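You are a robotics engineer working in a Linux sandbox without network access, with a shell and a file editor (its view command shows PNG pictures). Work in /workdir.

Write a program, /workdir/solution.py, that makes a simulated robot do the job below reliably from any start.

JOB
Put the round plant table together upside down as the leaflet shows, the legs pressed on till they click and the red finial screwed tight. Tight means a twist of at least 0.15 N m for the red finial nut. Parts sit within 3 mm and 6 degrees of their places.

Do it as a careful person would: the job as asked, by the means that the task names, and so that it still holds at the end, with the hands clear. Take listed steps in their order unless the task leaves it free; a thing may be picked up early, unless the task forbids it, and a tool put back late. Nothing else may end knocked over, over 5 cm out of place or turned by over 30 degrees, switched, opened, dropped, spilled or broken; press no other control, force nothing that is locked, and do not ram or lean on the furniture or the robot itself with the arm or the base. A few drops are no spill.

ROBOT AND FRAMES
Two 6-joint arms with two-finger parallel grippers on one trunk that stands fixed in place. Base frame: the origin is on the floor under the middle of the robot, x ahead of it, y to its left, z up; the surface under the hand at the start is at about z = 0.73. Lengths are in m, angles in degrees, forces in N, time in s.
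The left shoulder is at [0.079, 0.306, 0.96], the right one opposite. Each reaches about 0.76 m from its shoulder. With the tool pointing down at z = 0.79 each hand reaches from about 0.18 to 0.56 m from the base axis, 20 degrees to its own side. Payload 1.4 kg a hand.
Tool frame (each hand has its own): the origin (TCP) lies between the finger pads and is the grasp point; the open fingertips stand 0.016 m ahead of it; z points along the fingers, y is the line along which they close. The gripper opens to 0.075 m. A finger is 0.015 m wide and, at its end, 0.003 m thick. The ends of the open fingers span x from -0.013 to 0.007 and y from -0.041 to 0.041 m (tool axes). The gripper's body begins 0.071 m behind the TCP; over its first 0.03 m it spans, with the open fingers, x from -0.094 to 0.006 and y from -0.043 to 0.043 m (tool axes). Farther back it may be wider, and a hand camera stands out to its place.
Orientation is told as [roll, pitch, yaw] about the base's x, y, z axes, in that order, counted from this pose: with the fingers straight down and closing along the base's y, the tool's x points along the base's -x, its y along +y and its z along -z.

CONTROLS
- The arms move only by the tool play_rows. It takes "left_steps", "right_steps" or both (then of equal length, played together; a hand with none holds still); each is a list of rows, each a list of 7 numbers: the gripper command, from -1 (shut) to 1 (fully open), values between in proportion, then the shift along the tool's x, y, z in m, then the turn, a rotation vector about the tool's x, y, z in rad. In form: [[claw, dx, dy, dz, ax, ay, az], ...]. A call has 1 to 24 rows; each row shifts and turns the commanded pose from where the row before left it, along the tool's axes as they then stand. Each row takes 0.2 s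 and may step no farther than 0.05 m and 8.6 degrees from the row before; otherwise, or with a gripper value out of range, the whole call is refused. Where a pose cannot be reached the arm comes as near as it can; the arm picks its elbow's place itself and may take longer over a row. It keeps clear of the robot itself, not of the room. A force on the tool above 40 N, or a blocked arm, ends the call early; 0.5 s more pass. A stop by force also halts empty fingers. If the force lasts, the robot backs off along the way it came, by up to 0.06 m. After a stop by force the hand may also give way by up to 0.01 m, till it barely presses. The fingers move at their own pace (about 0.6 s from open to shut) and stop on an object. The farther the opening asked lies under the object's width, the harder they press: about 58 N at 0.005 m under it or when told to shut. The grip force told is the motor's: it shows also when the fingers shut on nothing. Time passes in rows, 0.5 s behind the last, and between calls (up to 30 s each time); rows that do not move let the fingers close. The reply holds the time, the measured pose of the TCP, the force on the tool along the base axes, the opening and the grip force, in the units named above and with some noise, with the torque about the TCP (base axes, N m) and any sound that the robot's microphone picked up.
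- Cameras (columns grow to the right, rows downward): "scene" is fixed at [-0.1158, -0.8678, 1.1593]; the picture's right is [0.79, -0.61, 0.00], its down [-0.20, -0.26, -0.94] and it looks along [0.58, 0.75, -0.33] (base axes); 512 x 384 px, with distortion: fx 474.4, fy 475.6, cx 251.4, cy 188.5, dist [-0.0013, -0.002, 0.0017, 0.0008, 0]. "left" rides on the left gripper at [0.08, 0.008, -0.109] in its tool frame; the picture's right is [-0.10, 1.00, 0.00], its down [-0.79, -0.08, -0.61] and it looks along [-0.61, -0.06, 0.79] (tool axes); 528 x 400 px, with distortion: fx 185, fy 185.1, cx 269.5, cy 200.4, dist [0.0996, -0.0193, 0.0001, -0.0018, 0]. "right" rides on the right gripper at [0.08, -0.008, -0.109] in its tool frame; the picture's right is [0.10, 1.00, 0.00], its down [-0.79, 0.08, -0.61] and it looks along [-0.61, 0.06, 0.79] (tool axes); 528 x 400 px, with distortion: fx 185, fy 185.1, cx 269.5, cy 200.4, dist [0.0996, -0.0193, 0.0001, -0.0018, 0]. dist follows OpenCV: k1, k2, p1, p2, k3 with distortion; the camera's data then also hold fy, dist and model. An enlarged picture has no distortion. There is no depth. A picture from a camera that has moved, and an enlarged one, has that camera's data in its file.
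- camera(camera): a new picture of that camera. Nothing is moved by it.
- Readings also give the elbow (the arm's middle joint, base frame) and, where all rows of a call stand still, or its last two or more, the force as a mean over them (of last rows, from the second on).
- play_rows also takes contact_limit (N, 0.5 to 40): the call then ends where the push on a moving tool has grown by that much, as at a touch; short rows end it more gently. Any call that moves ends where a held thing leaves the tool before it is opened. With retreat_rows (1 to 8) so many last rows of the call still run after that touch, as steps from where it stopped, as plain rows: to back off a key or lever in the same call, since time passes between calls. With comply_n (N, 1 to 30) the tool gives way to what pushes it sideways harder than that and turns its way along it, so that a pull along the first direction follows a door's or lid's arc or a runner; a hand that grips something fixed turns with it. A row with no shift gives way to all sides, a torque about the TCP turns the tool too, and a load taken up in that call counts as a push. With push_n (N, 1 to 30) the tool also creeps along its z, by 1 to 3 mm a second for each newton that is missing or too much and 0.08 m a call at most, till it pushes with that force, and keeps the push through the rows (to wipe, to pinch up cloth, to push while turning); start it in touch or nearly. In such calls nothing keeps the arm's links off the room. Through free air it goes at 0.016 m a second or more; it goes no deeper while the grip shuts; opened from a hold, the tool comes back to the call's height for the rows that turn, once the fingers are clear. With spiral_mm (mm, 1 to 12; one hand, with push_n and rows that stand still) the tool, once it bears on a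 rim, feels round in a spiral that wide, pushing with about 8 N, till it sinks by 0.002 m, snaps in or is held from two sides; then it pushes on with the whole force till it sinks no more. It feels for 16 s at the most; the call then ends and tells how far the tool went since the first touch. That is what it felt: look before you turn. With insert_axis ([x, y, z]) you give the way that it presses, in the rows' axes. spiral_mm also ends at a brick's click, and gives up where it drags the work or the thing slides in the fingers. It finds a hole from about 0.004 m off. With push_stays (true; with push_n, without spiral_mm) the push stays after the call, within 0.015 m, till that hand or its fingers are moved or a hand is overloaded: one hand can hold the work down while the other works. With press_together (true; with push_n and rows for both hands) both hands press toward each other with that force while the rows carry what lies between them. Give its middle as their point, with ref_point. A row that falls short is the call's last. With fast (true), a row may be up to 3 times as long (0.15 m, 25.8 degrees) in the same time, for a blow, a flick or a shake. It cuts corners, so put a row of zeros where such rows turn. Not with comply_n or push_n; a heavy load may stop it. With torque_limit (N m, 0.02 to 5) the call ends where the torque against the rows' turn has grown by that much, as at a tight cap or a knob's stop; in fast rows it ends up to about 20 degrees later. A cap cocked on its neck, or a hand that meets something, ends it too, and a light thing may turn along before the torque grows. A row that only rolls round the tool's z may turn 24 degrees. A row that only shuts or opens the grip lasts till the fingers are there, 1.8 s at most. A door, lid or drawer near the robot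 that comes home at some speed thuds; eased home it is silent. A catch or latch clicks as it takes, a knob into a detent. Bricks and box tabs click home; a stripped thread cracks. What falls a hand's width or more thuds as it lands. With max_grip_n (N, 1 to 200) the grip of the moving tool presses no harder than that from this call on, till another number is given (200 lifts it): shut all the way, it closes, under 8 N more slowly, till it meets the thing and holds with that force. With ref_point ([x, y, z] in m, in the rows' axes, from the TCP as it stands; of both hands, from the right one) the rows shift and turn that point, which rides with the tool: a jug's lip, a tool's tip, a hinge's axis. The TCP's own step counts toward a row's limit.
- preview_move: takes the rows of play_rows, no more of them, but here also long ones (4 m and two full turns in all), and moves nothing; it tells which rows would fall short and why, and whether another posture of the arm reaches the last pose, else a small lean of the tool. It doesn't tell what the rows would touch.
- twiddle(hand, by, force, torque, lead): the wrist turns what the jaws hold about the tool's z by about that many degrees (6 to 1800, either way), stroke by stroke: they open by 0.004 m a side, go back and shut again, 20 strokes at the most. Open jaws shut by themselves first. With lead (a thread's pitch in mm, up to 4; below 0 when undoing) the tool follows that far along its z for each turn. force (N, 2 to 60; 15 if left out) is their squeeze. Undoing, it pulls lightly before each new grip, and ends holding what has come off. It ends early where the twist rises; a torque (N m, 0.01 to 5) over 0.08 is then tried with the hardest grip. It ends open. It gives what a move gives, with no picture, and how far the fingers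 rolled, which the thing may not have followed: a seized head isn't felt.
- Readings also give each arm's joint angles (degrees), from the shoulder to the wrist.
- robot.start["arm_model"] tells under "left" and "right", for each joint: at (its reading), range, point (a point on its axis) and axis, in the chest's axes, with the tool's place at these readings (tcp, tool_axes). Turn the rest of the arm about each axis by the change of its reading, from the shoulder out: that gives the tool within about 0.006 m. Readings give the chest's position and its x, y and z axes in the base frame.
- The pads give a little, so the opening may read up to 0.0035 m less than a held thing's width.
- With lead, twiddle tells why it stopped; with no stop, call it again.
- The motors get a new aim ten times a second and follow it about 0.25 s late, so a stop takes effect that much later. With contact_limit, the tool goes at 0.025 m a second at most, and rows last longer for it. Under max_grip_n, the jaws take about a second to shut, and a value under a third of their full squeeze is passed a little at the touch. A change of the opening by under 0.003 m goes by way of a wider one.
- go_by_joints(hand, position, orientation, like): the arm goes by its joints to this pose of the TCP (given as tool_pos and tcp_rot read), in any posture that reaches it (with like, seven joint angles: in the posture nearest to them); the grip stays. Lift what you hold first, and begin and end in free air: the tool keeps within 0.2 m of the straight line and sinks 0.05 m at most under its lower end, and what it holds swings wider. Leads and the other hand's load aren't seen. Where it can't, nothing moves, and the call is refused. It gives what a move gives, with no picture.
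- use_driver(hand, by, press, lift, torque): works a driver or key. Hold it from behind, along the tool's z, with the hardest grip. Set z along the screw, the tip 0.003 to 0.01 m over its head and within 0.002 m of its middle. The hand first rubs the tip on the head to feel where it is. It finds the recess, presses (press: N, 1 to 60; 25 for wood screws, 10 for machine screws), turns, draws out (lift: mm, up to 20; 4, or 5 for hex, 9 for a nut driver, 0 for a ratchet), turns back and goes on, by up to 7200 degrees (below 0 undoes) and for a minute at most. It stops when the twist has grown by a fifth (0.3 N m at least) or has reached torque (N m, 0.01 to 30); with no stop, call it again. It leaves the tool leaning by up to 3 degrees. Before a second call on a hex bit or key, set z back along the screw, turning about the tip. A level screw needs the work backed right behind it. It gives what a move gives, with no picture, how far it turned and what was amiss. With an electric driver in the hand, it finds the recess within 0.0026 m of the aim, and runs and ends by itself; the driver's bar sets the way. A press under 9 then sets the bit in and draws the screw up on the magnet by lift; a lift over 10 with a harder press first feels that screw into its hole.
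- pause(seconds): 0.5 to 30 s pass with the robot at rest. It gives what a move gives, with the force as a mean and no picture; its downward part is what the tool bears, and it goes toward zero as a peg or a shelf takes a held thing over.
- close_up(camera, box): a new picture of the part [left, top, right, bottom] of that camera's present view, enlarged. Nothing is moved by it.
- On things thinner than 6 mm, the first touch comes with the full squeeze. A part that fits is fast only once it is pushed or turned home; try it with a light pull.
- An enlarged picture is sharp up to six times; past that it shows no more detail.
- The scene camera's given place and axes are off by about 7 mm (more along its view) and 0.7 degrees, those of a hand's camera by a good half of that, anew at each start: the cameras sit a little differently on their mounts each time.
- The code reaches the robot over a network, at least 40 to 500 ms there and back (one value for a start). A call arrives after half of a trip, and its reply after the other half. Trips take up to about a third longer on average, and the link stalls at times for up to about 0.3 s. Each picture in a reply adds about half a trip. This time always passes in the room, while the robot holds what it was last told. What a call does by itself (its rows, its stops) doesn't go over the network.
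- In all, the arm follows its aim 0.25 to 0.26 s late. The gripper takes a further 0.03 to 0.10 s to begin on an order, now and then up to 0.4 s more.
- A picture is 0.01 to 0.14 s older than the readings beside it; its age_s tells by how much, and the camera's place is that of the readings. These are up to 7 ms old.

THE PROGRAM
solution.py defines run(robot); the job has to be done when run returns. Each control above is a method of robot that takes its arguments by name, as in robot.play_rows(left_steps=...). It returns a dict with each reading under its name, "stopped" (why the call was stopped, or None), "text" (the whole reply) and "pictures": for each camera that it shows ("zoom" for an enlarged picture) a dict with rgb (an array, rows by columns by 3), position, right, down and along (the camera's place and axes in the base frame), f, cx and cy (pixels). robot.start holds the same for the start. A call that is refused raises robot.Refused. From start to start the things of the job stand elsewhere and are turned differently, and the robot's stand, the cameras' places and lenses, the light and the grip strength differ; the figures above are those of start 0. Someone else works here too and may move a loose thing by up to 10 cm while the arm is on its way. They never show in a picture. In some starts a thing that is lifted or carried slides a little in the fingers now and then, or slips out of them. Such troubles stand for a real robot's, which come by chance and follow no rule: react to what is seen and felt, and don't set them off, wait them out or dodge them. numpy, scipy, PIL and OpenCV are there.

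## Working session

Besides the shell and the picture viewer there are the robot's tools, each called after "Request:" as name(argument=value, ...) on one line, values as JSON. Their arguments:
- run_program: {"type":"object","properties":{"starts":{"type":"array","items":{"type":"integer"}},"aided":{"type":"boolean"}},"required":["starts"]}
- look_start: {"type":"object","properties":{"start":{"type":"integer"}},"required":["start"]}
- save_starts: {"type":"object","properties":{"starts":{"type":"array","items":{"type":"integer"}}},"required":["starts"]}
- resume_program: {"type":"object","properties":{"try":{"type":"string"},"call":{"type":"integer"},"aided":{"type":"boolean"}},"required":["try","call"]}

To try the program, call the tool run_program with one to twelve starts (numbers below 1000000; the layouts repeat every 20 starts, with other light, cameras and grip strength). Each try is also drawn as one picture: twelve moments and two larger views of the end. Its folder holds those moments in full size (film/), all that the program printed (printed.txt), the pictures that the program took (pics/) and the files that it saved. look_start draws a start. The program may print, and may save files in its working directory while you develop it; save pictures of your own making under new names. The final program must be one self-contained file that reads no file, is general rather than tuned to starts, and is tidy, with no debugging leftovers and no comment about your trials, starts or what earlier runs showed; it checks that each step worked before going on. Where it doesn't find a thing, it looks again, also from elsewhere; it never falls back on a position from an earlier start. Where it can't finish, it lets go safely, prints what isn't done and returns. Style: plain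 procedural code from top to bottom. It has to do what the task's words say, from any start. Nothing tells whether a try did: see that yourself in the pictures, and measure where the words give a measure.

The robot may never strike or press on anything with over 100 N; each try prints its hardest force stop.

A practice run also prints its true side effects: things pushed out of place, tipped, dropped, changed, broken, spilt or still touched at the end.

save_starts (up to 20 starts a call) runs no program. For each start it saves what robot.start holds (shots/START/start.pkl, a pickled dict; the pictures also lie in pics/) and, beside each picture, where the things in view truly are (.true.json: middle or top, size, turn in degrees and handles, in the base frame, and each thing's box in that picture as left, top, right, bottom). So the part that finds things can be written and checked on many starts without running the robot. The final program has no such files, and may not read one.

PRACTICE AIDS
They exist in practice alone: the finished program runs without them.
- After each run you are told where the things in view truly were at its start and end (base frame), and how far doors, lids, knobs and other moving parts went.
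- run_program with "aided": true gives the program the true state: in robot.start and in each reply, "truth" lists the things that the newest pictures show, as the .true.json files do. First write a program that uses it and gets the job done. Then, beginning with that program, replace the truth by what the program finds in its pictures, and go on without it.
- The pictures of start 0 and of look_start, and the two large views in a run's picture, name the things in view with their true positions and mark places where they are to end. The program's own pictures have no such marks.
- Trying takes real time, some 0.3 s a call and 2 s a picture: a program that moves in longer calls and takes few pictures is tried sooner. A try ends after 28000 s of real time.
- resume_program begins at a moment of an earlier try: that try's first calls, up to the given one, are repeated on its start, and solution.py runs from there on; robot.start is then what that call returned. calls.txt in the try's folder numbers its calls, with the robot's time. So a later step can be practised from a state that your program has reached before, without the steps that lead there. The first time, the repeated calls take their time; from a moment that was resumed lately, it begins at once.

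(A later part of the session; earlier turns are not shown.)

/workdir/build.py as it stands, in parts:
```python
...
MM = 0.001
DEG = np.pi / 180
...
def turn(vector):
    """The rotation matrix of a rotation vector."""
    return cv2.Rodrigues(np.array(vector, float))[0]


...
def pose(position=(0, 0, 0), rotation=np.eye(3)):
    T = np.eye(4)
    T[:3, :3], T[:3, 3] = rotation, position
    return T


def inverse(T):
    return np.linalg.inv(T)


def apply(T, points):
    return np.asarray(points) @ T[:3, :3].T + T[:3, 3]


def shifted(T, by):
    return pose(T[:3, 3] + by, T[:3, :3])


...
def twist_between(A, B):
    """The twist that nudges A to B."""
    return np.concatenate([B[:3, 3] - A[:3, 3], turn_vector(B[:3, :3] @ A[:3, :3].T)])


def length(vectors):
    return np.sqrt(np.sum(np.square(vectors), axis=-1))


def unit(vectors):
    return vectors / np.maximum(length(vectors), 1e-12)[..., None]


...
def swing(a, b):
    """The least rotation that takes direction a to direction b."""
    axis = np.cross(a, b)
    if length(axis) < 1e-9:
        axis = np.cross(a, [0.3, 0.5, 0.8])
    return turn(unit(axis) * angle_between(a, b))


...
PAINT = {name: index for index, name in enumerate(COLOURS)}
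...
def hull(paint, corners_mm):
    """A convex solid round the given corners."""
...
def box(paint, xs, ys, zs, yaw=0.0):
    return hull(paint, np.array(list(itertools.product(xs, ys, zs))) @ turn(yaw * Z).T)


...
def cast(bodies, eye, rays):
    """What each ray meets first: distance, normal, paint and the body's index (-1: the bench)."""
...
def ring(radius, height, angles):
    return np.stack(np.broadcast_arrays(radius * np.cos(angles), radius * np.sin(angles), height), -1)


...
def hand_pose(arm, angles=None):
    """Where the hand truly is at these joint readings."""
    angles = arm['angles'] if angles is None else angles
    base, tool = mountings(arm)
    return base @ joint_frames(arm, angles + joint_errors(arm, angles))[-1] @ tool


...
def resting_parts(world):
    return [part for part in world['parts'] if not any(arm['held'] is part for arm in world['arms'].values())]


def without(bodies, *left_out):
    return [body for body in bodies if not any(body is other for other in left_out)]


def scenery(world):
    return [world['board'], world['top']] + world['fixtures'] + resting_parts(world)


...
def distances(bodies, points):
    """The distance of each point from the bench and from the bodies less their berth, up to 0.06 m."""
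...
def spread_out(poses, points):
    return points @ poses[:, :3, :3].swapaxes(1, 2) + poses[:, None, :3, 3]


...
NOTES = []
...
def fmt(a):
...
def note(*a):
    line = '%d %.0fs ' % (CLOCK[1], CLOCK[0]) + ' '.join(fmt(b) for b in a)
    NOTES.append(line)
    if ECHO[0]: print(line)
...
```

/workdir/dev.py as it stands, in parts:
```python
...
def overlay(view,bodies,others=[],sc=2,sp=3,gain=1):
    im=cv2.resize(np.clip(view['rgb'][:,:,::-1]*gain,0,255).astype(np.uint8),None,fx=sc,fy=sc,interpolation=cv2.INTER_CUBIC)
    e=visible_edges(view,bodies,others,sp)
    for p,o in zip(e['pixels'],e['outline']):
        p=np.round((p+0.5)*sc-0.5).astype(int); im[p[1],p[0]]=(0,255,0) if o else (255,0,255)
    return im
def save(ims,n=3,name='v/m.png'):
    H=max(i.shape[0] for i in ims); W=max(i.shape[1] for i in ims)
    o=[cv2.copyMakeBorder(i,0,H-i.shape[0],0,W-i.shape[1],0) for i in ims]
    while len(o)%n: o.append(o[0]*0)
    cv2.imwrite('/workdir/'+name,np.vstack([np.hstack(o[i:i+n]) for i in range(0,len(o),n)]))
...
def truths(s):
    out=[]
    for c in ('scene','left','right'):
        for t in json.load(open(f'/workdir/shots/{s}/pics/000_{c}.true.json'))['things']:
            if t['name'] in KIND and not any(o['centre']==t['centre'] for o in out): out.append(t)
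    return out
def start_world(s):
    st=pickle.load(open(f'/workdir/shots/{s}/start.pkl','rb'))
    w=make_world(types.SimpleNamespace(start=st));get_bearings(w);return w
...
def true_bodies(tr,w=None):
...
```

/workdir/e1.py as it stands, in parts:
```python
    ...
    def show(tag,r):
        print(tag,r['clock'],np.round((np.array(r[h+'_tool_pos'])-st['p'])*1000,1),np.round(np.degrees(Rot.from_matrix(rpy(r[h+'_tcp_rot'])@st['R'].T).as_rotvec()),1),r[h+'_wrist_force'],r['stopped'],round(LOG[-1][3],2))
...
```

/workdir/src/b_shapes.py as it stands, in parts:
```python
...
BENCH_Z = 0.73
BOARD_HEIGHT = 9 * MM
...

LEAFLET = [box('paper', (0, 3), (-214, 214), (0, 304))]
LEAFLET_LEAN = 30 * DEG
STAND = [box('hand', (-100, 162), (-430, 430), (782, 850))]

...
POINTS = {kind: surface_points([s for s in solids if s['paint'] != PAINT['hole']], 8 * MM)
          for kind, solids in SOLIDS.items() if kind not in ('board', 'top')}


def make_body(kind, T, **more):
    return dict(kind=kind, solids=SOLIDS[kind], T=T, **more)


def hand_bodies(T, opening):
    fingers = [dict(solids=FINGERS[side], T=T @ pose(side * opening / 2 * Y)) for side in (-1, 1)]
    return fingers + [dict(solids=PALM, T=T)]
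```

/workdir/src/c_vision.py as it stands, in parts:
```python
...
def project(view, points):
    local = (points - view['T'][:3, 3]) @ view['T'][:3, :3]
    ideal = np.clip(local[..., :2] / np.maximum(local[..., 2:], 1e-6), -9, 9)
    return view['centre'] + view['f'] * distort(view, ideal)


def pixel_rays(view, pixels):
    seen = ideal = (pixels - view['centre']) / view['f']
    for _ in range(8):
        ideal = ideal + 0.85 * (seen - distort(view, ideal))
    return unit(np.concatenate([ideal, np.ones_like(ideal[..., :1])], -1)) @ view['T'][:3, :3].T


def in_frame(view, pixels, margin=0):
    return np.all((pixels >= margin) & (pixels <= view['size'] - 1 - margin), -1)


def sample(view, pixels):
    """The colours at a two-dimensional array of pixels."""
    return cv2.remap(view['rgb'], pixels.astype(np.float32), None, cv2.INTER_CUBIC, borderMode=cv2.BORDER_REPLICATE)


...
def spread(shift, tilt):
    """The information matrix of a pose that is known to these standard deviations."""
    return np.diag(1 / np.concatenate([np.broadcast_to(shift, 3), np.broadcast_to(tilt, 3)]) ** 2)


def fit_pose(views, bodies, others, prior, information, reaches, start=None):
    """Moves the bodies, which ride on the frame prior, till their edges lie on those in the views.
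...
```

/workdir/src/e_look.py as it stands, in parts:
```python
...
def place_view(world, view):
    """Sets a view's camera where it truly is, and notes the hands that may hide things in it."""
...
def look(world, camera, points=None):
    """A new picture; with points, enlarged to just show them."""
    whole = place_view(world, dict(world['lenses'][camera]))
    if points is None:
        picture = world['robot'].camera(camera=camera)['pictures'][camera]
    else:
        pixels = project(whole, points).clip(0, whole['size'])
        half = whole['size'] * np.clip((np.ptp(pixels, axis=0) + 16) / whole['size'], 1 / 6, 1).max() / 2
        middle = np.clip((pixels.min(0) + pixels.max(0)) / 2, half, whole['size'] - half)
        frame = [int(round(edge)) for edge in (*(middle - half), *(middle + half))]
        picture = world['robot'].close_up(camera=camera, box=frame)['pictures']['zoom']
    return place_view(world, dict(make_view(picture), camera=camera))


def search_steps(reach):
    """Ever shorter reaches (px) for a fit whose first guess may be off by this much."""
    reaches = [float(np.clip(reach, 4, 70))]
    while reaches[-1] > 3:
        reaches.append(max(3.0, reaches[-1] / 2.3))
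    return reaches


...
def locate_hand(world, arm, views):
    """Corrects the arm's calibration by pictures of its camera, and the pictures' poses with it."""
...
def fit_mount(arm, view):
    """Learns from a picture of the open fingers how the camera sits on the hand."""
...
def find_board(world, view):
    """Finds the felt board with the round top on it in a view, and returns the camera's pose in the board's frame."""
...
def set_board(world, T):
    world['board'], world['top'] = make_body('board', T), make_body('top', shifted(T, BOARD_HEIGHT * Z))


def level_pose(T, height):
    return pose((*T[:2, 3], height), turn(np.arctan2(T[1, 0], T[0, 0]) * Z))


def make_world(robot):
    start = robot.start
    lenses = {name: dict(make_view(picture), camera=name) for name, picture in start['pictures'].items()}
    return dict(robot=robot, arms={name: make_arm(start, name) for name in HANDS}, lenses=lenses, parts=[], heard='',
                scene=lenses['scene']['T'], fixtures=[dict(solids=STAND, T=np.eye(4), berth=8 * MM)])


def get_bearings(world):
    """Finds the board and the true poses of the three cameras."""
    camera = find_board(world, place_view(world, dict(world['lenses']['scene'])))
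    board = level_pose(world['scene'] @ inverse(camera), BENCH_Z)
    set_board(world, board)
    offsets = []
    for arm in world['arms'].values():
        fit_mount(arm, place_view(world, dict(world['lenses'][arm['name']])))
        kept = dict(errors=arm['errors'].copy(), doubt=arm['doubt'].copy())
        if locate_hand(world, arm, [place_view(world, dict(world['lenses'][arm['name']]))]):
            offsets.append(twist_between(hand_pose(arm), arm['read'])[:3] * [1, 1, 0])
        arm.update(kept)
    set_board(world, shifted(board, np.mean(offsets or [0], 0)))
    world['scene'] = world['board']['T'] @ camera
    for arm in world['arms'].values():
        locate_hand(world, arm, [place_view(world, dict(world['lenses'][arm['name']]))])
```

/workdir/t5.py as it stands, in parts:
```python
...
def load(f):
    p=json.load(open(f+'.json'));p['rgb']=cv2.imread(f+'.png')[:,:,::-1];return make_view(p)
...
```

```bash
cd /workdir && python3 - <<'E'
s=open('src/b_shapes.py').read()
s=s.replace('''

def make_body(''','''MIDDLES = {kind: (points[:, 2].max() / 2) * Z for kind, points in POINTS.items()}
KIT = dict(rail=4, leg=4, lower=1, upper=1, nut=1, foot=4)
MATERIALS = dict(rail='walnut', leg='beech', lower='cherry', upper='cherry', nut='red', foot='walnut')
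ROUND = ('leg', 'nut', 'foot')

# Which of its own axes a loose part may have pointing up.
UPS = dict(rail=(Z, Y, X, -Y, -X, -Z), leg=(Z, X), lower=(Z, Y, -Y, -Z), upper=(Z, Y, -Y, -Z), nut=(Z, X, -Z),
           foot=(Z, X, -Z))


def make_body(''')
s=s.replace('''def hand_bodies(''','''def middle_of(part):
    return apply(part['T'], MIDDLES[part['kind']])


def points_of(part):
    return apply(part['T'], POINTS[part['kind']])


def resting_pose(kind, up, yaw):
    """The pose of a part that rests on the plane z = 0 with its middle over the origin."""
    R = turn(yaw * Z) @ (turn(np.pi * X) if up[2] < 0 else swing(up, Z))
    return pose(-R @ MIDDLES[kind] - ((POINTS[kind] - MIDDLES[kind]) @ up).min() * Z, R)


def hand_bodies(''')
open('src/b_shapes.py','w').write(s)

s=open('src/e_look.py').read()
a=s.index('def get_bearings')
s=s[:a]+'''def get_bearings(world):
    """Finds the board and the true poses of the three cameras."""
    camera = find_board(world, place_view(world, dict(world['lenses']['scene'])))
    board = level_pose(world['scene'] @ inverse(camera), BENCH_Z)
    set_board(world, board)
    offsets = []
    for arm in world['arms'].values():
        fit_mount(arm, place_view(world, dict(world['lenses'][arm['name']])))
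        kept = dict(errors=arm['errors'].copy(), doubt=arm['doubt'].copy())
        if locate_hand(world, arm, [place_view(world, dict(world['lenses'][arm['name']]))]):
            offsets.append(twist_between(hand_pose(arm), arm['read'])[:3] * [1, 1, 0])
        arm.update(kept)
    set_board(world, shifted(board, np.mean(offsets or [0], 0)))
    world['scene'] = world['board']['T'] @ camera
    views = [place_view(world, dict(lens)) for lens in world['lenses'].values()]
    views = [view for view in views if view['camera'] == 'scene' or locate_hand(world, world['arms'][view['camera']], [view])]
    for view in views:
        balance_colours(world, view)
    find_leaflet(world, views)
    find_parts(world, views)
'''
s=s.replace("parts=[], heard='',","parts=[], heard='',\n                gains={name: np.ones(3) for name in lenses}, zone=None,")
s=s.replace('''np.clip((np.ptp(pixels, axis=0) + 16) / whole['size'], 1 / 6, 1).max() / 2''','''np.clip((np.ptp(pixels, axis=0) + 16) / whole['size'], least, 1).max() / 2''')
s=s.replace('''        pixels = project(whole, points).clip(0, whole['size'])
''','''        pixels = project(whole, points).clip(0, whole['size'])
        least = max(1 / 6, resolution(whole, points).mean() / 3)
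''')
open('src/e_look.py','w').write(s)
s=open('src/c_vision.py').read()
s=s.replace('''def sample(view, pixels):''','''def resolution(view, points):
    """Pixels per millimetre at these points."""
    return view['f'][0] * MM / length(points - view['T'][:3, 3])


def in_sight(view, points, bodies):
    """Which points are in the picture and not hidden by the bodies or the hands."""
    rays = points - view['T'][:3, 3]
    depth = cast(bodies + view['hands'], view['T'][:3, 3], unit(rays))[0]
    return in_frame(view, project(view, points), 3) & (depth > length(rays) - 4 * MM)


def sample(view, pixels):''')
open('src/c_vision.py','w').write(s)
E
cat > src/f_find.py <<'E'


# -------------------------------------------------------------------------------------------- finding the loose parts

# Each material's colours lie on a line from its darkest to its brightest shade. An end of it is given as the logs of
# brightness, of red over green and of green over blue, with the felt counted as grey; the last number is the scatter.
TONES = dict(bench=((4.2, 0.225, 0.235), (5.5, 0.145, 0.155), 0.018), felt=((3.8, 0.03, 0.02), (5.3, 0, 0), 0.025),
             hand=((2.6, 0.125, 0.07), (5.6, 0.06, 0), 0.03), pine=((3.8, 0.3, 0.46), (5.4, 0.185, 0.225), 0.027),
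             beech=((4.3, 0.31, 0.31), (5.4, 0.2, 0.17), 0.02), cherry=((4.0, 0.52, 0.46), (5.3, 0.34, 0.23), 0.038),
             walnut=((3.0, 0.43, 0.35), (4.7, 0.215, 0.07), 0.035), red=((3.1, 0.98, 0.39), (4.9, 0.66, 0.14), 0.07))


def balance_colours(world, view):
    """Learns a camera's brightness and colour cast from the felt."""
    grid = itertools.product(np.linspace(-0.14, 0.14, 12), np.linspace(-0.39, 0.39, 30), [BOARD_HEIGHT])
    points = apply(world['board']['T'], list(grid))
    points = points[in_sight(view, points, scenery(world))]
    if len(points) > 20:
        world['gains'][view['camera']] = 130 / np.median(sample(view, project(view, points)[None])[0], axis=0)


def material_maps(world, view):
    """For each material, a map from -1 to 1 of whether a pixel shows it; 0 where the robot or the leaflet is."""
    if 'maps' not in view:
        logs = np.log(cv2.GaussianBlur(view['rgb'], (0, 0), 0.7) * np.float32(world['gains'][view['camera']]) + 8)
        level, likely = logs.mean(-1), {}
        for name, (dark, bright, scatter) in TONES.items():
            nearest = level.clip(dark[0], bright[0])
            a, b = (logs[..., k - 1] - logs[..., k] - dark[k] - (nearest - dark[0]) / (bright[0] - dark[0])
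                    * (bright[k] - dark[k]) for k in (1, 2))
            variance = scatter ** 2 + 1.5 * np.exp(-2 * level)
            squares = ((a + b) ** 2 / 6 + (a - b) ** 2) / variance + ((level - nearest) / 0.1) ** 2
            likely[name] = (1 + squares / 8) ** -5 / variance
        pixels = np.stack(np.meshgrid(*[np.arange(1.5, size, 4) for size in view['size']]), -1)
        owner = cast(view['hands'] + world['fixtures'], view['T'][:3, 3], pixel_rays(view, pixels).reshape(-1, 3))[3]
        clear = cv2.resize(np.float32(owner < 0).reshape(pixels.shape[:2]), level.shape[::-1])
        view['maps'] = {name: (2 * likely[name] / (sum(likely.values()) + 0.3) - 1) * clear
                        for name in set(MATERIALS.values())}
    return view['maps']


def colour_support(world, views, material, points, others):
    """From -1 to 1, whether the views show this material at the points; 0 where it belongs to one of the others."""
    total, weights = 0, 0.05
    for view in views:
        shown = material_maps(world, view)[material].copy()
        for body in others:
            if MATERIALS.get(body['kind'], 'beech') == material:
                outline = cv2.convexHull(project(view, points_of(body)).clip(-999, 1999).round().astype(np.int32))
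                cv2.polylines(cv2.fillConvexPoly(shown, outline, 0), [outline], True, 0, 2)
        pixels = project(view, points)
        columns, rows = np.moveaxis(pixels.round().clip(0, view['size'] - 1).astype(int), -1, 0)
        found = shown[rows, columns] * in_frame(view, pixels) * np.minimum(resolution(view, points), 1.5)
        total, weights = total + found, weights + np.abs(found)
    return total / weights


def ground_under(world, points):
    """The points, set down on the bench, the board or the table's top."""
    local = apply(inverse(world['board']['T']), points)[..., :2]
    heights = BENCH_Z + BOARD_HEIGHT * np.all(np.abs(local) < (0.15, 0.4), -1) + 16 * MM * (length(local) < 0.115)
    return points * [1, 1, 0] + heights[..., None] * Z


def bench_grid(world, spacing):
    """Points on the board and on the bench round it."""
    grid = np.meshgrid(np.arange(-0.25, 0.39, spacing), np.arange(-0.56, 0.56, spacing), [0])
    return ground_under(world, apply(world['board']['T'], np.stack(grid, -1).reshape(-1, 3)))


def shown_area(view, T, kind):
    """About how large a part looks from a camera, in square metres, for one pose or many."""
    size = np.ptp(POINTS[kind], axis=0)
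    way = unit(np.einsum('...ji,...j->...i', T[..., :3, :3], T[..., :3, 3] - view['T'][:3, 3]))
    if kind in ROUND:
        way = np.stack([length(way[..., :2]), 0 * way[..., 1], 0.8 * way[..., 2]], -1)
    return np.abs(way) @ (size.prod() / size)


def propose_poses(world, views, kind, others):
    """Resting poses in which a part would cover its own colour in the views, with how much of it they explain."""
    few = POINTS[kind][np.random.default_rng(0).permutation(len(POINTS[kind]))[:36]]
    probes = MIDDLES[kind] + np.array([0.85, 2.2])[:, None, None] * (few - MIDDLES[kind])
    grid, found = bench_grid(world, 5 * MM), []
    for up in [up for up in UPS[kind] if up.sum() > 0][:1 if kind in ('nut', 'foot') else 3]:
        flat = resting_pose(kind, up, 0)
        count = 1 if kind in ROUND and up[2] else int(length(apply(flat, few)[:, :2]).max() / 0.0025)
        yaws = np.arange(count * (2 if kind == 'leg' and not up[2] else 1)) * np.pi / count
        spots = grid[colour_support(world, views, MATERIALS[kind], grid + apply(flat, MIDDLES[kind]), others) > 0.3]
        poses = np.tile(np.array([pose(rotation=turn(yaw * Z)) @ flat for yaw in yaws]), (len(spots), 1, 1))
        poses[:, :3, 3] += np.repeat(spots, len(yaws), 0)
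        poses = poses[colour_support(world, views, MATERIALS[kind], spread_out(poses, probes[0, :6]), others).mean(1) > 0.2]
        inner, outer = (colour_support(world, views, MATERIALS[kind], spread_out(poses, points), others) for points in probes)
        support = inner.mean(1) - 2 * np.maximum((outer > 0.3).mean(1) - 0.45, 0)
        gain = support * sum(shown_area(view, poses, kind) for view in views)
        found += [make_body(kind, poses[k], gain=gain[k], up=up) for k in np.argsort(-gain)[:1500] if support[k] > 0.35]
    return found


def hole_support(views, part, others):
    """Above zero where the holes that should show in this pose do look dark, below zero where they don't."""
    total, angles = 0.0, np.linspace(0, 2 * np.pi, 12, endpoint=False)
    for view, solid in itertools.product(views, part['solids']):
        if solid['paint'] == PAINT['hole']:
            rings = apply(part['T'], solid['middle'] + ring(solid['radii'][1] * np.array([[0.55], [1.5]]), 0.0, angles))
            pixels, eye = project(view, rings), view['T'][:3, 3]
            _, _, paint, owner = cast([part] + others + view['hands'], eye, unit(rings[0] - eye))
            if np.all((paint == PAINT['hole']) & (owner == 0) & in_frame(view, pixels)):
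                inside, around = np.median(sample(view, pixels).mean(-1), axis=1) + 5
                width = length(pixels[1] - pixels[1].mean(0)).min()
                total += np.clip((np.log(around / inside) - 0.13) / 0.1, -1, 1) * np.clip((width - 1.5) / 3, 0, 1)
    return total


def fit_part(world, views, part, information, reach):
    """A copy of the part with its pose fitted to the views, from within reach (m), and with marks for that fit."""
    centre = pose(MIDDLES[part['kind']])
    others = without(scenery(world), part, part.get('of'))
    views = [view for view in views if in_frame(view, project(view, points_of(part))).any()]
    steps = search_steps(reach * max([resolution(view, middle_of(part)) for view in views], default=0))
    fit = fit_pose(views, [part], others, part['T'] @ centre, information, steps + [3.0])
    fitted = make_body(part['kind'], fit['T'] @ inverse(centre), share=fit['share'], count=fit['count'],
                       information=information + fit['won'])
    inner = apply(fit['T'], 0.85 * (POINTS[part['kind']] - MIDDLES[part['kind']]))
    seen = [colour_support(world, [view], MATERIALS[part['kind']], inner[in_sight(view, inner, others)], [])
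            for view in views]
    fitted.update(seen=max(map(len, seen), default=0) / len(inner), holes=hole_support(views, fitted, others),
                  colour=np.mean(np.concatenate(seen + [[0]])))
    fitted['merit'] = fit['share'] + 0.3 * fitted['colour'] + 0.15 * fitted['holes']
    fitted['good'] = fit['share'] > 0.55 and fit['count'] > 6 and fitted['colour'] > 0.1 and fitted['seen'] > 0.4
    return fitted


LOOSE = spread((6 * MM, 6 * MM, 3 * MM), (7 * DEG, 7 * DEG, 10 * DEG))


def missing_kinds(world):
    return [kind for kind, count in KIT.items() if sum(part['kind'] == kind for part in world['parts']) < count]


def find_parts(world, views):
    """Adds those missing parts that the views show."""
    for material in dict.fromkeys(MATERIALS[kind] for kind in missing_kinds(world)):
        known = resting_parts(world) + [world['top']]
        guesses = [guess for kind in missing_kinds(world) if MATERIALS[kind] == material
                   for guess in propose_poses(world, views, kind, known)]
        guesses.sort(key=lambda guess: -guess['gain'])
        for _ in range(16):
            guesses = [guess for guess in guesses if guess['kind'] in missing_kinds(world)]
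            if not guesses:
                break
            middles = np.array([middle_of(guess) for guess in guesses])
            near = length(middles - middles[0]) < 0.02
            rivals = {(guess['kind'], *guess['up']): guess for guess in itertools.compress(guesses[::-1], near[::-1])}
            fits = [dict(fit_part(world, views, guess, LOOSE, 0.01), gain=guess['gain']) for guess in rivals.values()
                    if guess['gain'] > 0.5 * guesses[0]['gain']]
            best = max(fits, key=lambda fit: fit['good'] + fit['merit'] + 0.2 * np.log(fit['gain']))
            note('find', best['kind'], best['T'], *[best[k] for k in ('good', 'share', 'count', 'colour', 'seen', 'holes')])  # DEV
            if best['good']:
                world['parts'].append(best)
                near = distances([best], middles + 1e-3 * Z) < 5 * MM
                near |= colour_support(world, views, material, middles, world['parts']) < 0.3
            else:
                near &= [guess['kind'] == guesses[0]['kind'] for guess in guesses]
            guesses = list(itertools.compress(guesses, ~near))


def find_leaflet(world, views):
    """Notes the leaflet on its easel behind the board as an obstacle; unseen, it is taken to stand at the board."""
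    fits = []
    for y, x in itertools.product((0, -0.06, 0.06, -0.13, 0.13), (0.22, 0.18, 0.27)):
        T = world['board']['T'] @ pose((x, y, 0))
        fits.append(fit_pose(views, [dict(solids=LEAFLET, T=T)], scenery(world), T,
                             spread((0.03, 0.03, 0.001), (0.002, 0.002, 6 * DEG)), [24, 12, 6, 3]))
        if fits[-1]['share'] > 0.75:
            break
    best = max(fits, key=lambda fit: fit['share'])
    note('leaflet', inverse(world['board']['T']) @ best['T'], best['share'], len(fits))  # DEV
    T = best['T'] if best['share'] > 0.4 else world['board']['T'] @ pose(0.19 * X)
    world['fixtures'].append(dict(solids=LEAFLET, T=T, berth=2 * MM))
E
python3 - <<'E'
s=open('/workdir/src/b_shapes.py').read()
s=s.replace('''LEAFLET = [box('paper', (0, 3), (-214, 214), (0, 304))]
LEAFLET_LEAN = 30 * DEG
''','''LEAFLET = [hull('paper', [(x + back, y, z) for x, z in ((0, 0), (152, 263)) for back in (0, 3) for y in (-214, 214)])]
EASEL = [hull('paper', [(x, y, z) for x, z in ((0, 0), (152, 263), (165, 263), (165, 0)) for y in (-214, 214)])]
''')
s=s.replace("if kind not in ('board', 'top')}\n","if kind not in ('board', 'top')}\nPOINTS['top'] = ring(0.12, np.array([[0], [0.014]]), np.arange(0, 360, 10) * DEG).reshape(-1, 3)\n")
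open('/workdir/src/b_shapes.py','w').write(s)
s=open('/workdir/src/f_find.py').read()
s=s.replace("dict(solids=LEAFLET, T=T, berth=2 * MM)","dict(solids=EASEL, T=T, berth=2 * MM)")
open('/workdir/src/f_find.py','w').write(s)
E
cat > t8.py <<'E'
from dev import *
W=pickle.load(open('W.pkl','rb'))
for s in map(int,sys.argv[1:] or range(20)):
    NOTES.clear();t=time.time();w=start_world(s);W[s]=w
    P=true_bodies(truths(s),w);out=[];used=[]
    for p in P:
        c=[q for q in w['parts'] if q['kind']==p['kind']]
        q=min(c,key=lambda q:length(middle_of(q)-middle_of(p)),default=None)
        e=99 if q is None else length(middle_of(q)-middle_of(p))/MM
        if e>15: out.append('MISS %s%s'%(p['kind'],fmt(middle_of(p))));continue
        used.append(q);tl=np.arccos(q['T'][2,2])/DEG
        if e>3 or abs(tl-p['tilt'])>8: out.append('%s e%.0f T%d/%d'%(p['kind'],e,tl,p['tilt']))
    out+=['FALSE %s%s'%(q['kind'],fmt(q['T'])) for q in without(w['parts'],*used)]
    print(s,'%.1fs'%(time.time()-t),[n[13:] for n in NOTES if 'leaflet' in n][0],'; '.join(out))
    if len(sys.argv)==2: print('\n'.join(NOTES))
pickle.dump(W,open('W.pkl','wb'))
E
python3 t8.py
```

```text
0 2.8s <192.0 44.6 1.9 yaw -3.9 tilt 0.2> 0.849 1 rail e14 T7/8; foot e5 T6/28; MISS rail(546.6 -319.4 754.0); MISS rail(441.3 -359.8 754.0); MISS foot(424.5 178.4 749.0); MISS rail(576.0 -419.6 751.0); MISS foot(595.7 213.3 740.0); leg e6 T4/0; MISS leg(491.6 201.0 816.1); FALSE rail<589.0 -620.9 773.2 yaw -7.0 tilt 86.1>; FALSE rail<629.0 -622.3 729.1 yaw 2.2 tilt 58.0>; FALSE rail<267.4 -618.9 730.0 yaw -8.1 tilt 51.0>; FALSE foot<585.9 -411.2 734.1 yaw 0.7 tilt 12.6>; FALSE foot<543.8 -322.2 743.1 yaw -0.8 tilt 4.4>; FALSE leg<519.1 252.1 732.8 yaw -0.1 tilt 2.2>
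1 2.7s <234.0 -56.6 3.3 yaw -2.4 tilt 0.2> 0.809 3 MISS rail(346.2 -310.9 754.0); MISS foot(308.8 119.4 749.0); MISS foot(592.9 259.0 740.0); MISS foot(196.8 0.3 740.0); MISS leg(488.4 76.9 816.1); FALSE rail<664.5 -629.1 739.5 yaw 18.3 tilt 96.5>; FALSE foot<354.6 -313.3 737.0 yaw -0.1 tilt 4.7>; FALSE foot<350.9 -286.1 736.3 yaw 0.6 tilt 6.2>; FALSE foot<350.8 -341.7 736.7 yaw 0.6 tilt 9.4>; FALSE leg<488.4 142.2 749.5 yaw -128.6 tilt 88.4>
2 2.4s <234.2 1.4 2.6 yaw 5.4 tilt 0.1> 0.853 1 MISS foot(293.5 375.7 740.0); MISS foot(569.1 292.8 740.0); MISS rail(256.6 -185.6 754.0); MISS foot(213.0 -104.9 740.0); rail e3 T5/0; MISS foot(567.4 112.7 743.0); lower e6 T8/19; MISS leg(487.3 268.1 816.1); MISS leg(487.7 206.1 816.1); MISS leg(488.2 144.1 816.1); MISS leg(488.6 82.2 816.1); MISS nut(564.8 57.7 743.0); FALSE rail<642.5 -617.0 727.4 yaw -1.8 tilt 59.9>; FALSE foot<264.4 -192.0 736.7 yaw -0.3 tilt 4.8>; FALSE foot<256.5 -217.9 740.2 yaw -1.9 tilt 5.3>; FALSE leg<512.6 249.3 732.3 yaw 0.5 tilt 4.0>; FALSE leg<507.5 175.1 739.8 yaw -0.5 tilt 11.0>
3 2.2s <229.1 20.3 2.7 yaw -0.4 tilt 0.2> 0.886 1 MISS foot(565.1 217.4 744.0); MISS foot(536.9 161.5 749.0); MISS rail(574.6 -424.6 736.0); MISS rail(362.3 -245.8 754.0); MISS foot(444.0 203.9 749.0); MISS lower(205.2 -261.2 738.5); MISS leg(491.3 265.7 816.1); FALSE rail<681.4 -647.4 732.2 yaw 75.0 tilt 12.5>; FALSE rail<652.9 -619.9 728.9 yaw -3.3 tilt 50.4>; FALSE foot<346.5 -246.9 738.7 yaw -0.2 tilt 6.4>; FALSE foot<375.6 -240.3 738.6 yaw 0.3 tilt 2.9>; FALSE foot<398.5 -230.3 739.5 yaw 1.1 tilt 16.9>
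4 2.5s <207.1 -4.6 2.6 yaw 2.6 tilt 0.2> 0.851 1 MISS foot(345.4 132.3 749.0); MISS rail(486.4 -247.4 754.0); MISS foot(581.3 174.8 740.0); MISS foot(496.9 334.6 740.0); MISS rail(427.9 -481.5 754.0); MISS foot(257.1 249.1 749.0); MISS leg(489.1 264.6 816.1); MISS leg(489.2 202.6 816.1); MISS leg(489.4 140.6 816.1); MISS leg(489.6 78.6 816.1); FALSE rail<293.4 -627.8 726.8 yaw -172.2 tilt 11.6>; FALSE rail<630.0 -636.4 735.0 yaw 33.7 tilt 90.4>
5 2.9s <237.1 81.0 2.9 yaw 7.9 tilt 0.1> 0.863 7 MISS foot(448.4 149.3 749.0); MISS rail(632.0 -476.3 754.0); MISS foot(463.6 351.5 740.0); MISS rail(687.0 -330.5 736.0); MISS foot(527.8 116.3 749.0); MISS rail(521.1 -268.8 754.0); MISS foot(673.2 19.3 740.0); leg e5 T2/0; MISS leg(587.6 203.2 816.1); nut e3 T3/180; FALSE rail<313.2 -629.8 727.9 yaw -4.7 tilt 5.5>; FALSE rail<700.3 -617.7 730.0 yaw 0.5 tilt 63.1>; FALSE rail<718.9 -629.0 777.1 yaw -129.3 tilt 99.8>; FALSE foot<685.5 -316.2 731.7 yaw -0.5 tilt 20.0>; FALSE foot<679.6 -346.8 730.5 yaw -0.5 tilt 9.7>; FALSE foot<688.3 -301.5 729.5 yaw 0.3 tilt 18.5>; FALSE foot<527.0 -261.1 739.9 yaw 0.1 tilt 3.5>; FALSE leg<677.2 312.2 771.8 yaw -131.8 tilt 100.8>
6 2.7s <232.9 88.3 1.9 yaw -0.3 tilt 0.2> 0.778 2 MISS foot(575.8 80.2 740.0); MISS rail(576.6 -458.8 751.0); MISS foot(543.1 254.4 749.0); MISS foot(201.7 72.1 740.0); leg e5 T3/0; MISS leg(489.7 201.9 816.1); FALSE rail<663.1 -630.6 737.7 yaw 28.9 tilt 96.9>; FALSE foot<611.2 -444.6 733.7 yaw 0.0 tilt 1.9>; FALSE foot<580.3 -447.9 729.2 yaw -0.1 tilt 10.8>; FALSE foot<624.3 -629.5 727.4 yaw -1.6 tilt 7.8>; FALSE leg<505.1 229.5 737.2 yaw -0.2 tilt 7.1>
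7 2.5s <211.8 -58.7 1.5 yaw -1.3 tilt 0.3> 0.839 1 MISS rail(438.3 -41.4 753.0); MISS foot(570.5 535.9 740.0); MISS rail(680.5 3.3 745.0); MISS foot(568.5 368.9 740.0); MISS leg(488.5 720.3 816.1); MISS leg(488.1 658.3 816.1); MISS leg(487.8 596.3 816.1); FALSE rail<251.5 -159.2 733.5 yaw -0.1 tilt 63.8>; FALSE rail<198.6 -159.7 731.4 yaw -1.2 tilt 63.0>; FALSE foot<677.6 12.4 731.5 yaw -0.1 tilt 7.0>; FALSE foot<426.7 -32.3 737.1 yaw 0.7 tilt 6.6>; FALSE leg<463.9 691.4 741.6 yaw 0.4 tilt 10.0>
8 1.8s <196.9 30.0 3.0 yaw 7.2 tilt 0.0> 0.843 1 rail e2 T23/14; MISS foot(360.9 293.0 749.0); rail e14 T72/0; MISS foot(354.4 397.9 740.0); rail e12 T13/8; MISS foot(255.7 166.5 749.0); MISS rail(554.9 -323.2 754.0); MISS foot(332.0 78.6 749.0); MISS lower(374.3 -348.9 755.5); MISS upper(309.3 -349.8 753.0); MISS leg(485.2 272.8 816.1); MISS leg(486.1 210.8 816.1); MISS leg(487.0 148.8 816.1); MISS leg(487.9 86.8 816.1); MISS nut(595.8 230.4 739.0); FALSE lower<311.2 -348.4 745.3 yaw 90.8 tilt 7.2>; FALSE upper<369.8 -372.5 752.9 yaw 90.2 tilt 3.9>
9 3.5s <232.1 19.6 2.6 yaw -3.5 tilt 0.2> 0.73 15 MISS foot(316.4 552.3 749.0); MISS foot(578.4 510.3 740.0); MISS rail(266.5 92.3 754.0); MISS foot(433.4 614.3 749.0); MISS rail(429.5 -41.7 754.0); MISS foot(280.4 624.3 749.0); MISS lower(219.5 151.3 738.5); MISS upper(567.5 -10.7 746.0); MISS leg(490.3 712.3 816.1); MISS leg(490.3 650.3 816.1); FALSE rail<246.3 -176.6 729.3 yaw -178.3 tilt 6.9>; FALSE leg<597.1 256.6 739.1 yaw -97.3 tilt 87.1>; FALSE leg<559.3 237.4 737.9 yaw -92.2 tilt 85.6>; FALSE lower<219.7 168.5 731.3 yaw 90.5 tilt 2.1>
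10 2.3s <221.8 -3.1 1.7 yaw 1.3 tilt 0.3> 0.863 1 rail e13 T10/13; MISS foot(575.4 246.6 740.0); MISS foot(577.2 115.6 740.0); MISS leg(487.2 269.1 816.1); leg e5 T2/0; FALSE foot<544.2 -479.5 737.9 yaw 0.8 tilt 9.6>
11 3.1s <222.1 -66.6 1.7 yaw -2.8 tilt 0.1> 0.848 3 MISS rail(208.1 -341.0 745.0); MISS foot(395.7 220.5 749.0); MISS foot(477.6 331.9 740.0); MISS rail(549.2 -332.7 754.0); MISS foot(579.9 2.0 740.0); rail e13 T8/8; lower e3 T2/0; MISS leg(492.0 260.7 816.1); MISS leg(491.5 198.7 816.1); MISS leg(490.5 74.7 816.1); MISS nut(583.5 -45.0 739.0); FALSE rail<582.5 -627.5 774.7 yaw 93.4 tilt 91.0>; FALSE rail<624.7 -624.0 730.3 yaw -14.6 tilt 57.7>; FALSE foot<539.2 -327.4 739.2 yaw 0.3 tilt 5.6>; FALSE foot<667.7 -663.4 730.0 yaw -0.4 tilt 4.9>; FALSE foot<207.8 -353.0 728.2 yaw -0.3 tilt 4.1>; FALSE leg<497.5 271.9 734.9 yaw -0.1 tilt 5.2>; FALSE leg<498.2 149.4 751.3 yaw 49.6 tilt 91.6>
12 2.1s <224.9 70.4 2.0 yaw 2.0 tilt 0.2> 0.837 2 MISS rail(490.2 -319.1 754.0); MISS foot(418.7 227.7 749.0); MISS rail(337.3 -358.5 745.0); MISS foot(428.5 324.7 743.0); MISS rail(721.3 -379.5 745.0); MISS foot(487.7 244.9 749.0); MISS foot(671.8 180.4 740.0); MISS lower(384.0 -243.4 747.5); MISS upper(397.3 -380.4 753.0); MISS leg(588.6 266.2 816.1); MISS leg(588.8 204.2 816.1); MISS leg(589.1 80.2 816.1); MISS nut(484.3 365.9 739.0); FALSE rail<699.3 -622.4 776.6 yaw -137.5 tilt 91.9>; FALSE rail<729.7 -614.2 740.0 yaw 6.5 tilt 102.4>; FALSE rail<348.0 -623.6 729.1 yaw 174.7 tilt 6.1>; FALSE foot<710.1 -383.1 732.3 yaw -2.6 tilt 11.1>; FALSE foot<731.7 -374.5 734.8 yaw -0.1 tilt 21.4>; FALSE foot<487.4 -324.6 742.1 yaw -0.2 tilt 7.6>; FALSE foot<695.5 -403.0 729.5 yaw 0.3 tilt 7.7>; FALSE lower<398.4 -379.9 746.1 yaw 85.3 tilt 4.5>
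13 2.5s <229.0 -3.6 1.5 yaw -0.4 tilt 0.4> 0.866 1 MISS rail(582.2 -215.4 745.0); MISS foot(550.1 159.6 749.0); MISS foot(574.1 105.6 740.0); MISS rail(452.2 -296.4 754.0); MISS foot(277.1 129.6 749.0); MISS rail(216.2 -344.4 750.0); MISS foot(414.2 -248.4 749.0); MISS leg(492.1 201.6 816.1); FALSE rail<670.9 -620.1 729.5 yaw -5.6 tilt 61.9>; FALSE rail<307.5 -620.7 728.1 yaw -0.6 tilt 52.0>; FALSE rail<640.2 -614.2 773.2 yaw 98.9 tilt 86.9>; FALSE foot<590.1 -210.0 725.8 yaw 0.9 tilt 9.3>; FALSE foot<581.1 -246.3 731.7 yaw -2.2 tilt 8.5>; FALSE foot<589.3 -184.7 733.8 yaw 2.6 tilt 11.9>; FALSE foot<453.5 -263.4 740.8 yaw -0.1 tilt 10.5>; FALSE leg<511.1 238.9 740.4 yaw -0.1 tilt 8.3>
14 2.4s <232.0 -39.4 2.2 yaw -4.4 tilt 0.1> 0.876 1 MISS rail(248.9 -342.7 753.0); MISS foot(475.2 376.1 740.0); MISS rail(580.0 22.0 736.0); MISS foot(348.6 197.1 749.0); MISS lower(347.9 -337.9 752.5); MISS upper(218.0 -102.9 736.0); MISS leg(485.1 265.2 816.1); leg e10 T5/0; nut e1 T11/0; FALSE rail<698.0 -654.9 735.4 yaw 74.8 tilt 5.8>; FALSE rail<666.0 -617.3 730.1 yaw 7.3 tilt 56.2>; FALSE foot<270.2 -369.5 743.7 yaw -0.1 tilt 4.7>; FALSE leg<496.7 289.9 737.5 yaw -0.1 tilt 6.5>; FALSE upper<352.7 -337.6 743.5 yaw 90.9 tilt 23.6>; FALSE lower<217.7 -102.7 728.0 yaw 79.8 tilt 1.9>
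15 2.2s <236.9 -61.8 1.7 yaw 16.5 tilt 0.2> 0.797 4 MISS rail(552.0 -264.0 754.0); MISS foot(420.6 334.4 740.0); MISS rail(577.5 -381.9 751.0); MISS foot(605.3 178.2 740.0); MISS rail(268.4 -347.2 754.0); MISS foot(350.6 336.2 740.0); MISS foot(278.2 201.9 749.0); MISS leg(488.9 262.7 816.1); MISS leg(489.2 200.7 816.1); MISS leg(489.7 76.7 816.1); MISS nut(566.0 230.0 743.0); FALSE rail<641.4 -622.1 728.6 yaw 3.9 tilt 51.0>; FALSE rail<580.3 -366.2 725.9 yaw 3.1 tilt 2.5>; FALSE rail<706.2 -619.1 731.6 yaw -7.3 tilt 73.2>; FALSE foot<559.2 -250.3 729.8 yaw 1.0 tilt 3.2>; FALSE foot<549.1 -286.4 743.3 yaw -0.1 tilt 0.9>; FALSE foot<546.6 -387.4 740.6 yaw -0.5 tilt 12.2>; FALSE foot<562.2 -229.2 728.7 yaw 0.8 tilt 6.2>
16 2.7s <184.6 53.1 2.5 yaw -0.6 tilt 0.1> 0.797 1 MISS rail(471.9 -372.9 754.0); MISS foot(312.8 260.4 749.0); MISS foot(443.8 254.2 749.0); MISS rail(479.0 -276.9 754.0); MISS foot(304.6 127.4 749.0); MISS rail(577.9 -379.0 750.0); MISS foot(263.5 73.4 749.0); MISS leg(490.8 264.1 816.1); MISS leg(490.7 202.1 816.1); FALSE rail<269.3 -626.9 726.1 yaw 8.2 tilt 55.8>; FALSE rail<624.0 -616.2 734.7 yaw 4.2 tilt 61.4>; FALSE rail<691.9 -653.0 734.9 yaw 161.7 tilt 91.7>; FALSE foot<479.3 -260.2 737.7 yaw 0.2 tilt 6.8>; FALSE foot<487.1 -293.7 736.7 yaw 0.2 tilt 2.1>; FALSE foot<479.8 -306.3 746.2 yaw 3.9 tilt 13.4>; FALSE foot<483.9 -377.8 743.9 yaw 0.5 tilt 7.8>
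17 2.3s <221.9 18.1 1.9 yaw 10.6 tilt 0.3> 0.83 2 MISS foot(354.8 585.4 749.0); MISS rail(283.7 174.4 754.0); MISS rail(227.7 246.4 754.0); foot e3 T0/0; lower e9 T7/0; MISS leg(564.8 738.3 816.1); MISS leg(551.8 678.3 816.1); MISS nut(632.8 759.3 748.0); FALSE rail<251.2 -117.9 729.9 yaw -0.7 tilt 65.8>; FALSE rail<202.2 -123.7 731.1 yaw -2.5 tilt 4.6>; FALSE foot<290.4 183.5 732.0 yaw -0.3 tilt 5.7>; FALSE leg<568.1 617.9 734.9 yaw -0.5 tilt 9.6>
18 2.4s <225.9 21.9 1.9 yaw -4.2 tilt 0.2> 0.858 1 MISS foot(581.8 100.2 740.0); MISS foot(583.6 -67.8 740.0); MISS leg(491.9 142.3 816.1); FALSE leg<517.5 118.1 726.5 yaw 0.0 tilt 1.6>
19 2.6s <237.0 -68.9 3.6 yaw 9.6 tilt 0.1> 0.78 4 MISS rail(576.5 -339.8 736.0); MISS foot(334.6 237.0 749.0); MISS foot(566.2 311.2 740.0); MISS rail(207.4 -318.6 745.0); MISS foot(432.1 135.5 749.0); MISS foot(358.4 72.1 749.0); MISS lower(450.1 -255.4 747.5); upper e15 T2/0; MISS leg(487.4 264.8 816.1); MISS leg(487.8 202.8 816.1); MISS nut(200.4 67.3 739.0); FALSE rail<668.1 -649.3 729.1 yaw 160.1 tilt 12.0>; FALSE rail<677.4 -619.2 729.1 yaw 1.4 tilt 50.0>; FALSE foot<185.0 -340.4 731.3 yaw 0.2 tilt 5.8>; FALSE foot<572.3 -310.6 729.1 yaw 0.1 tilt 19.1>; FALSE foot<577.4 -381.5 732.0 yaw 0.1 tilt 5.6>; FALSE foot<190.1 -302.7 728.7 yaw -1.3 tilt 9.9>; FALSE leg<502.6 225.3 738.2 yaw 0.1 tilt 5.6>; FALSE lower<469.5 -256.3 738.9 yaw -2.1 tilt 2.9>
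```

```bash
cd /workdir && cat >> dev.py <<'E'
def mapim(w,v):
    m=material_maps(w,v);im=np.zeros(v['rgb'].shape)
    for n,c in dict(walnut=(0,255,0),red=(0,0,255),cherry=(255,0,255),beech=(255,200,100)).items(): im+=((m[n]+1)/2*(m[n]!=0))[...,None]*c
    im[m['red']==0]=60
    return im.clip(0,255).astype(np.uint8)
E
cat > t11.py <<'E'
from dev import *
W=pickle.load(open('W.pkl','rb'));ims=[]
for s in (0,):
    w=W[s];V=[place_view(w,dict(w['lenses'][c])) for c in ('scene','left','right')]
    ims+=[overlay(v,scenery(w),v['hands'],sc=1) for v in V]+[mapim(w,v) for v in V]
w=W[12];ims+=[mapim(w,place_view(w,dict(w['lenses'][c]))) for c in ('scene','left','right')]
save(ims)
E
python3 t11.py
```

```text
(no output)
```

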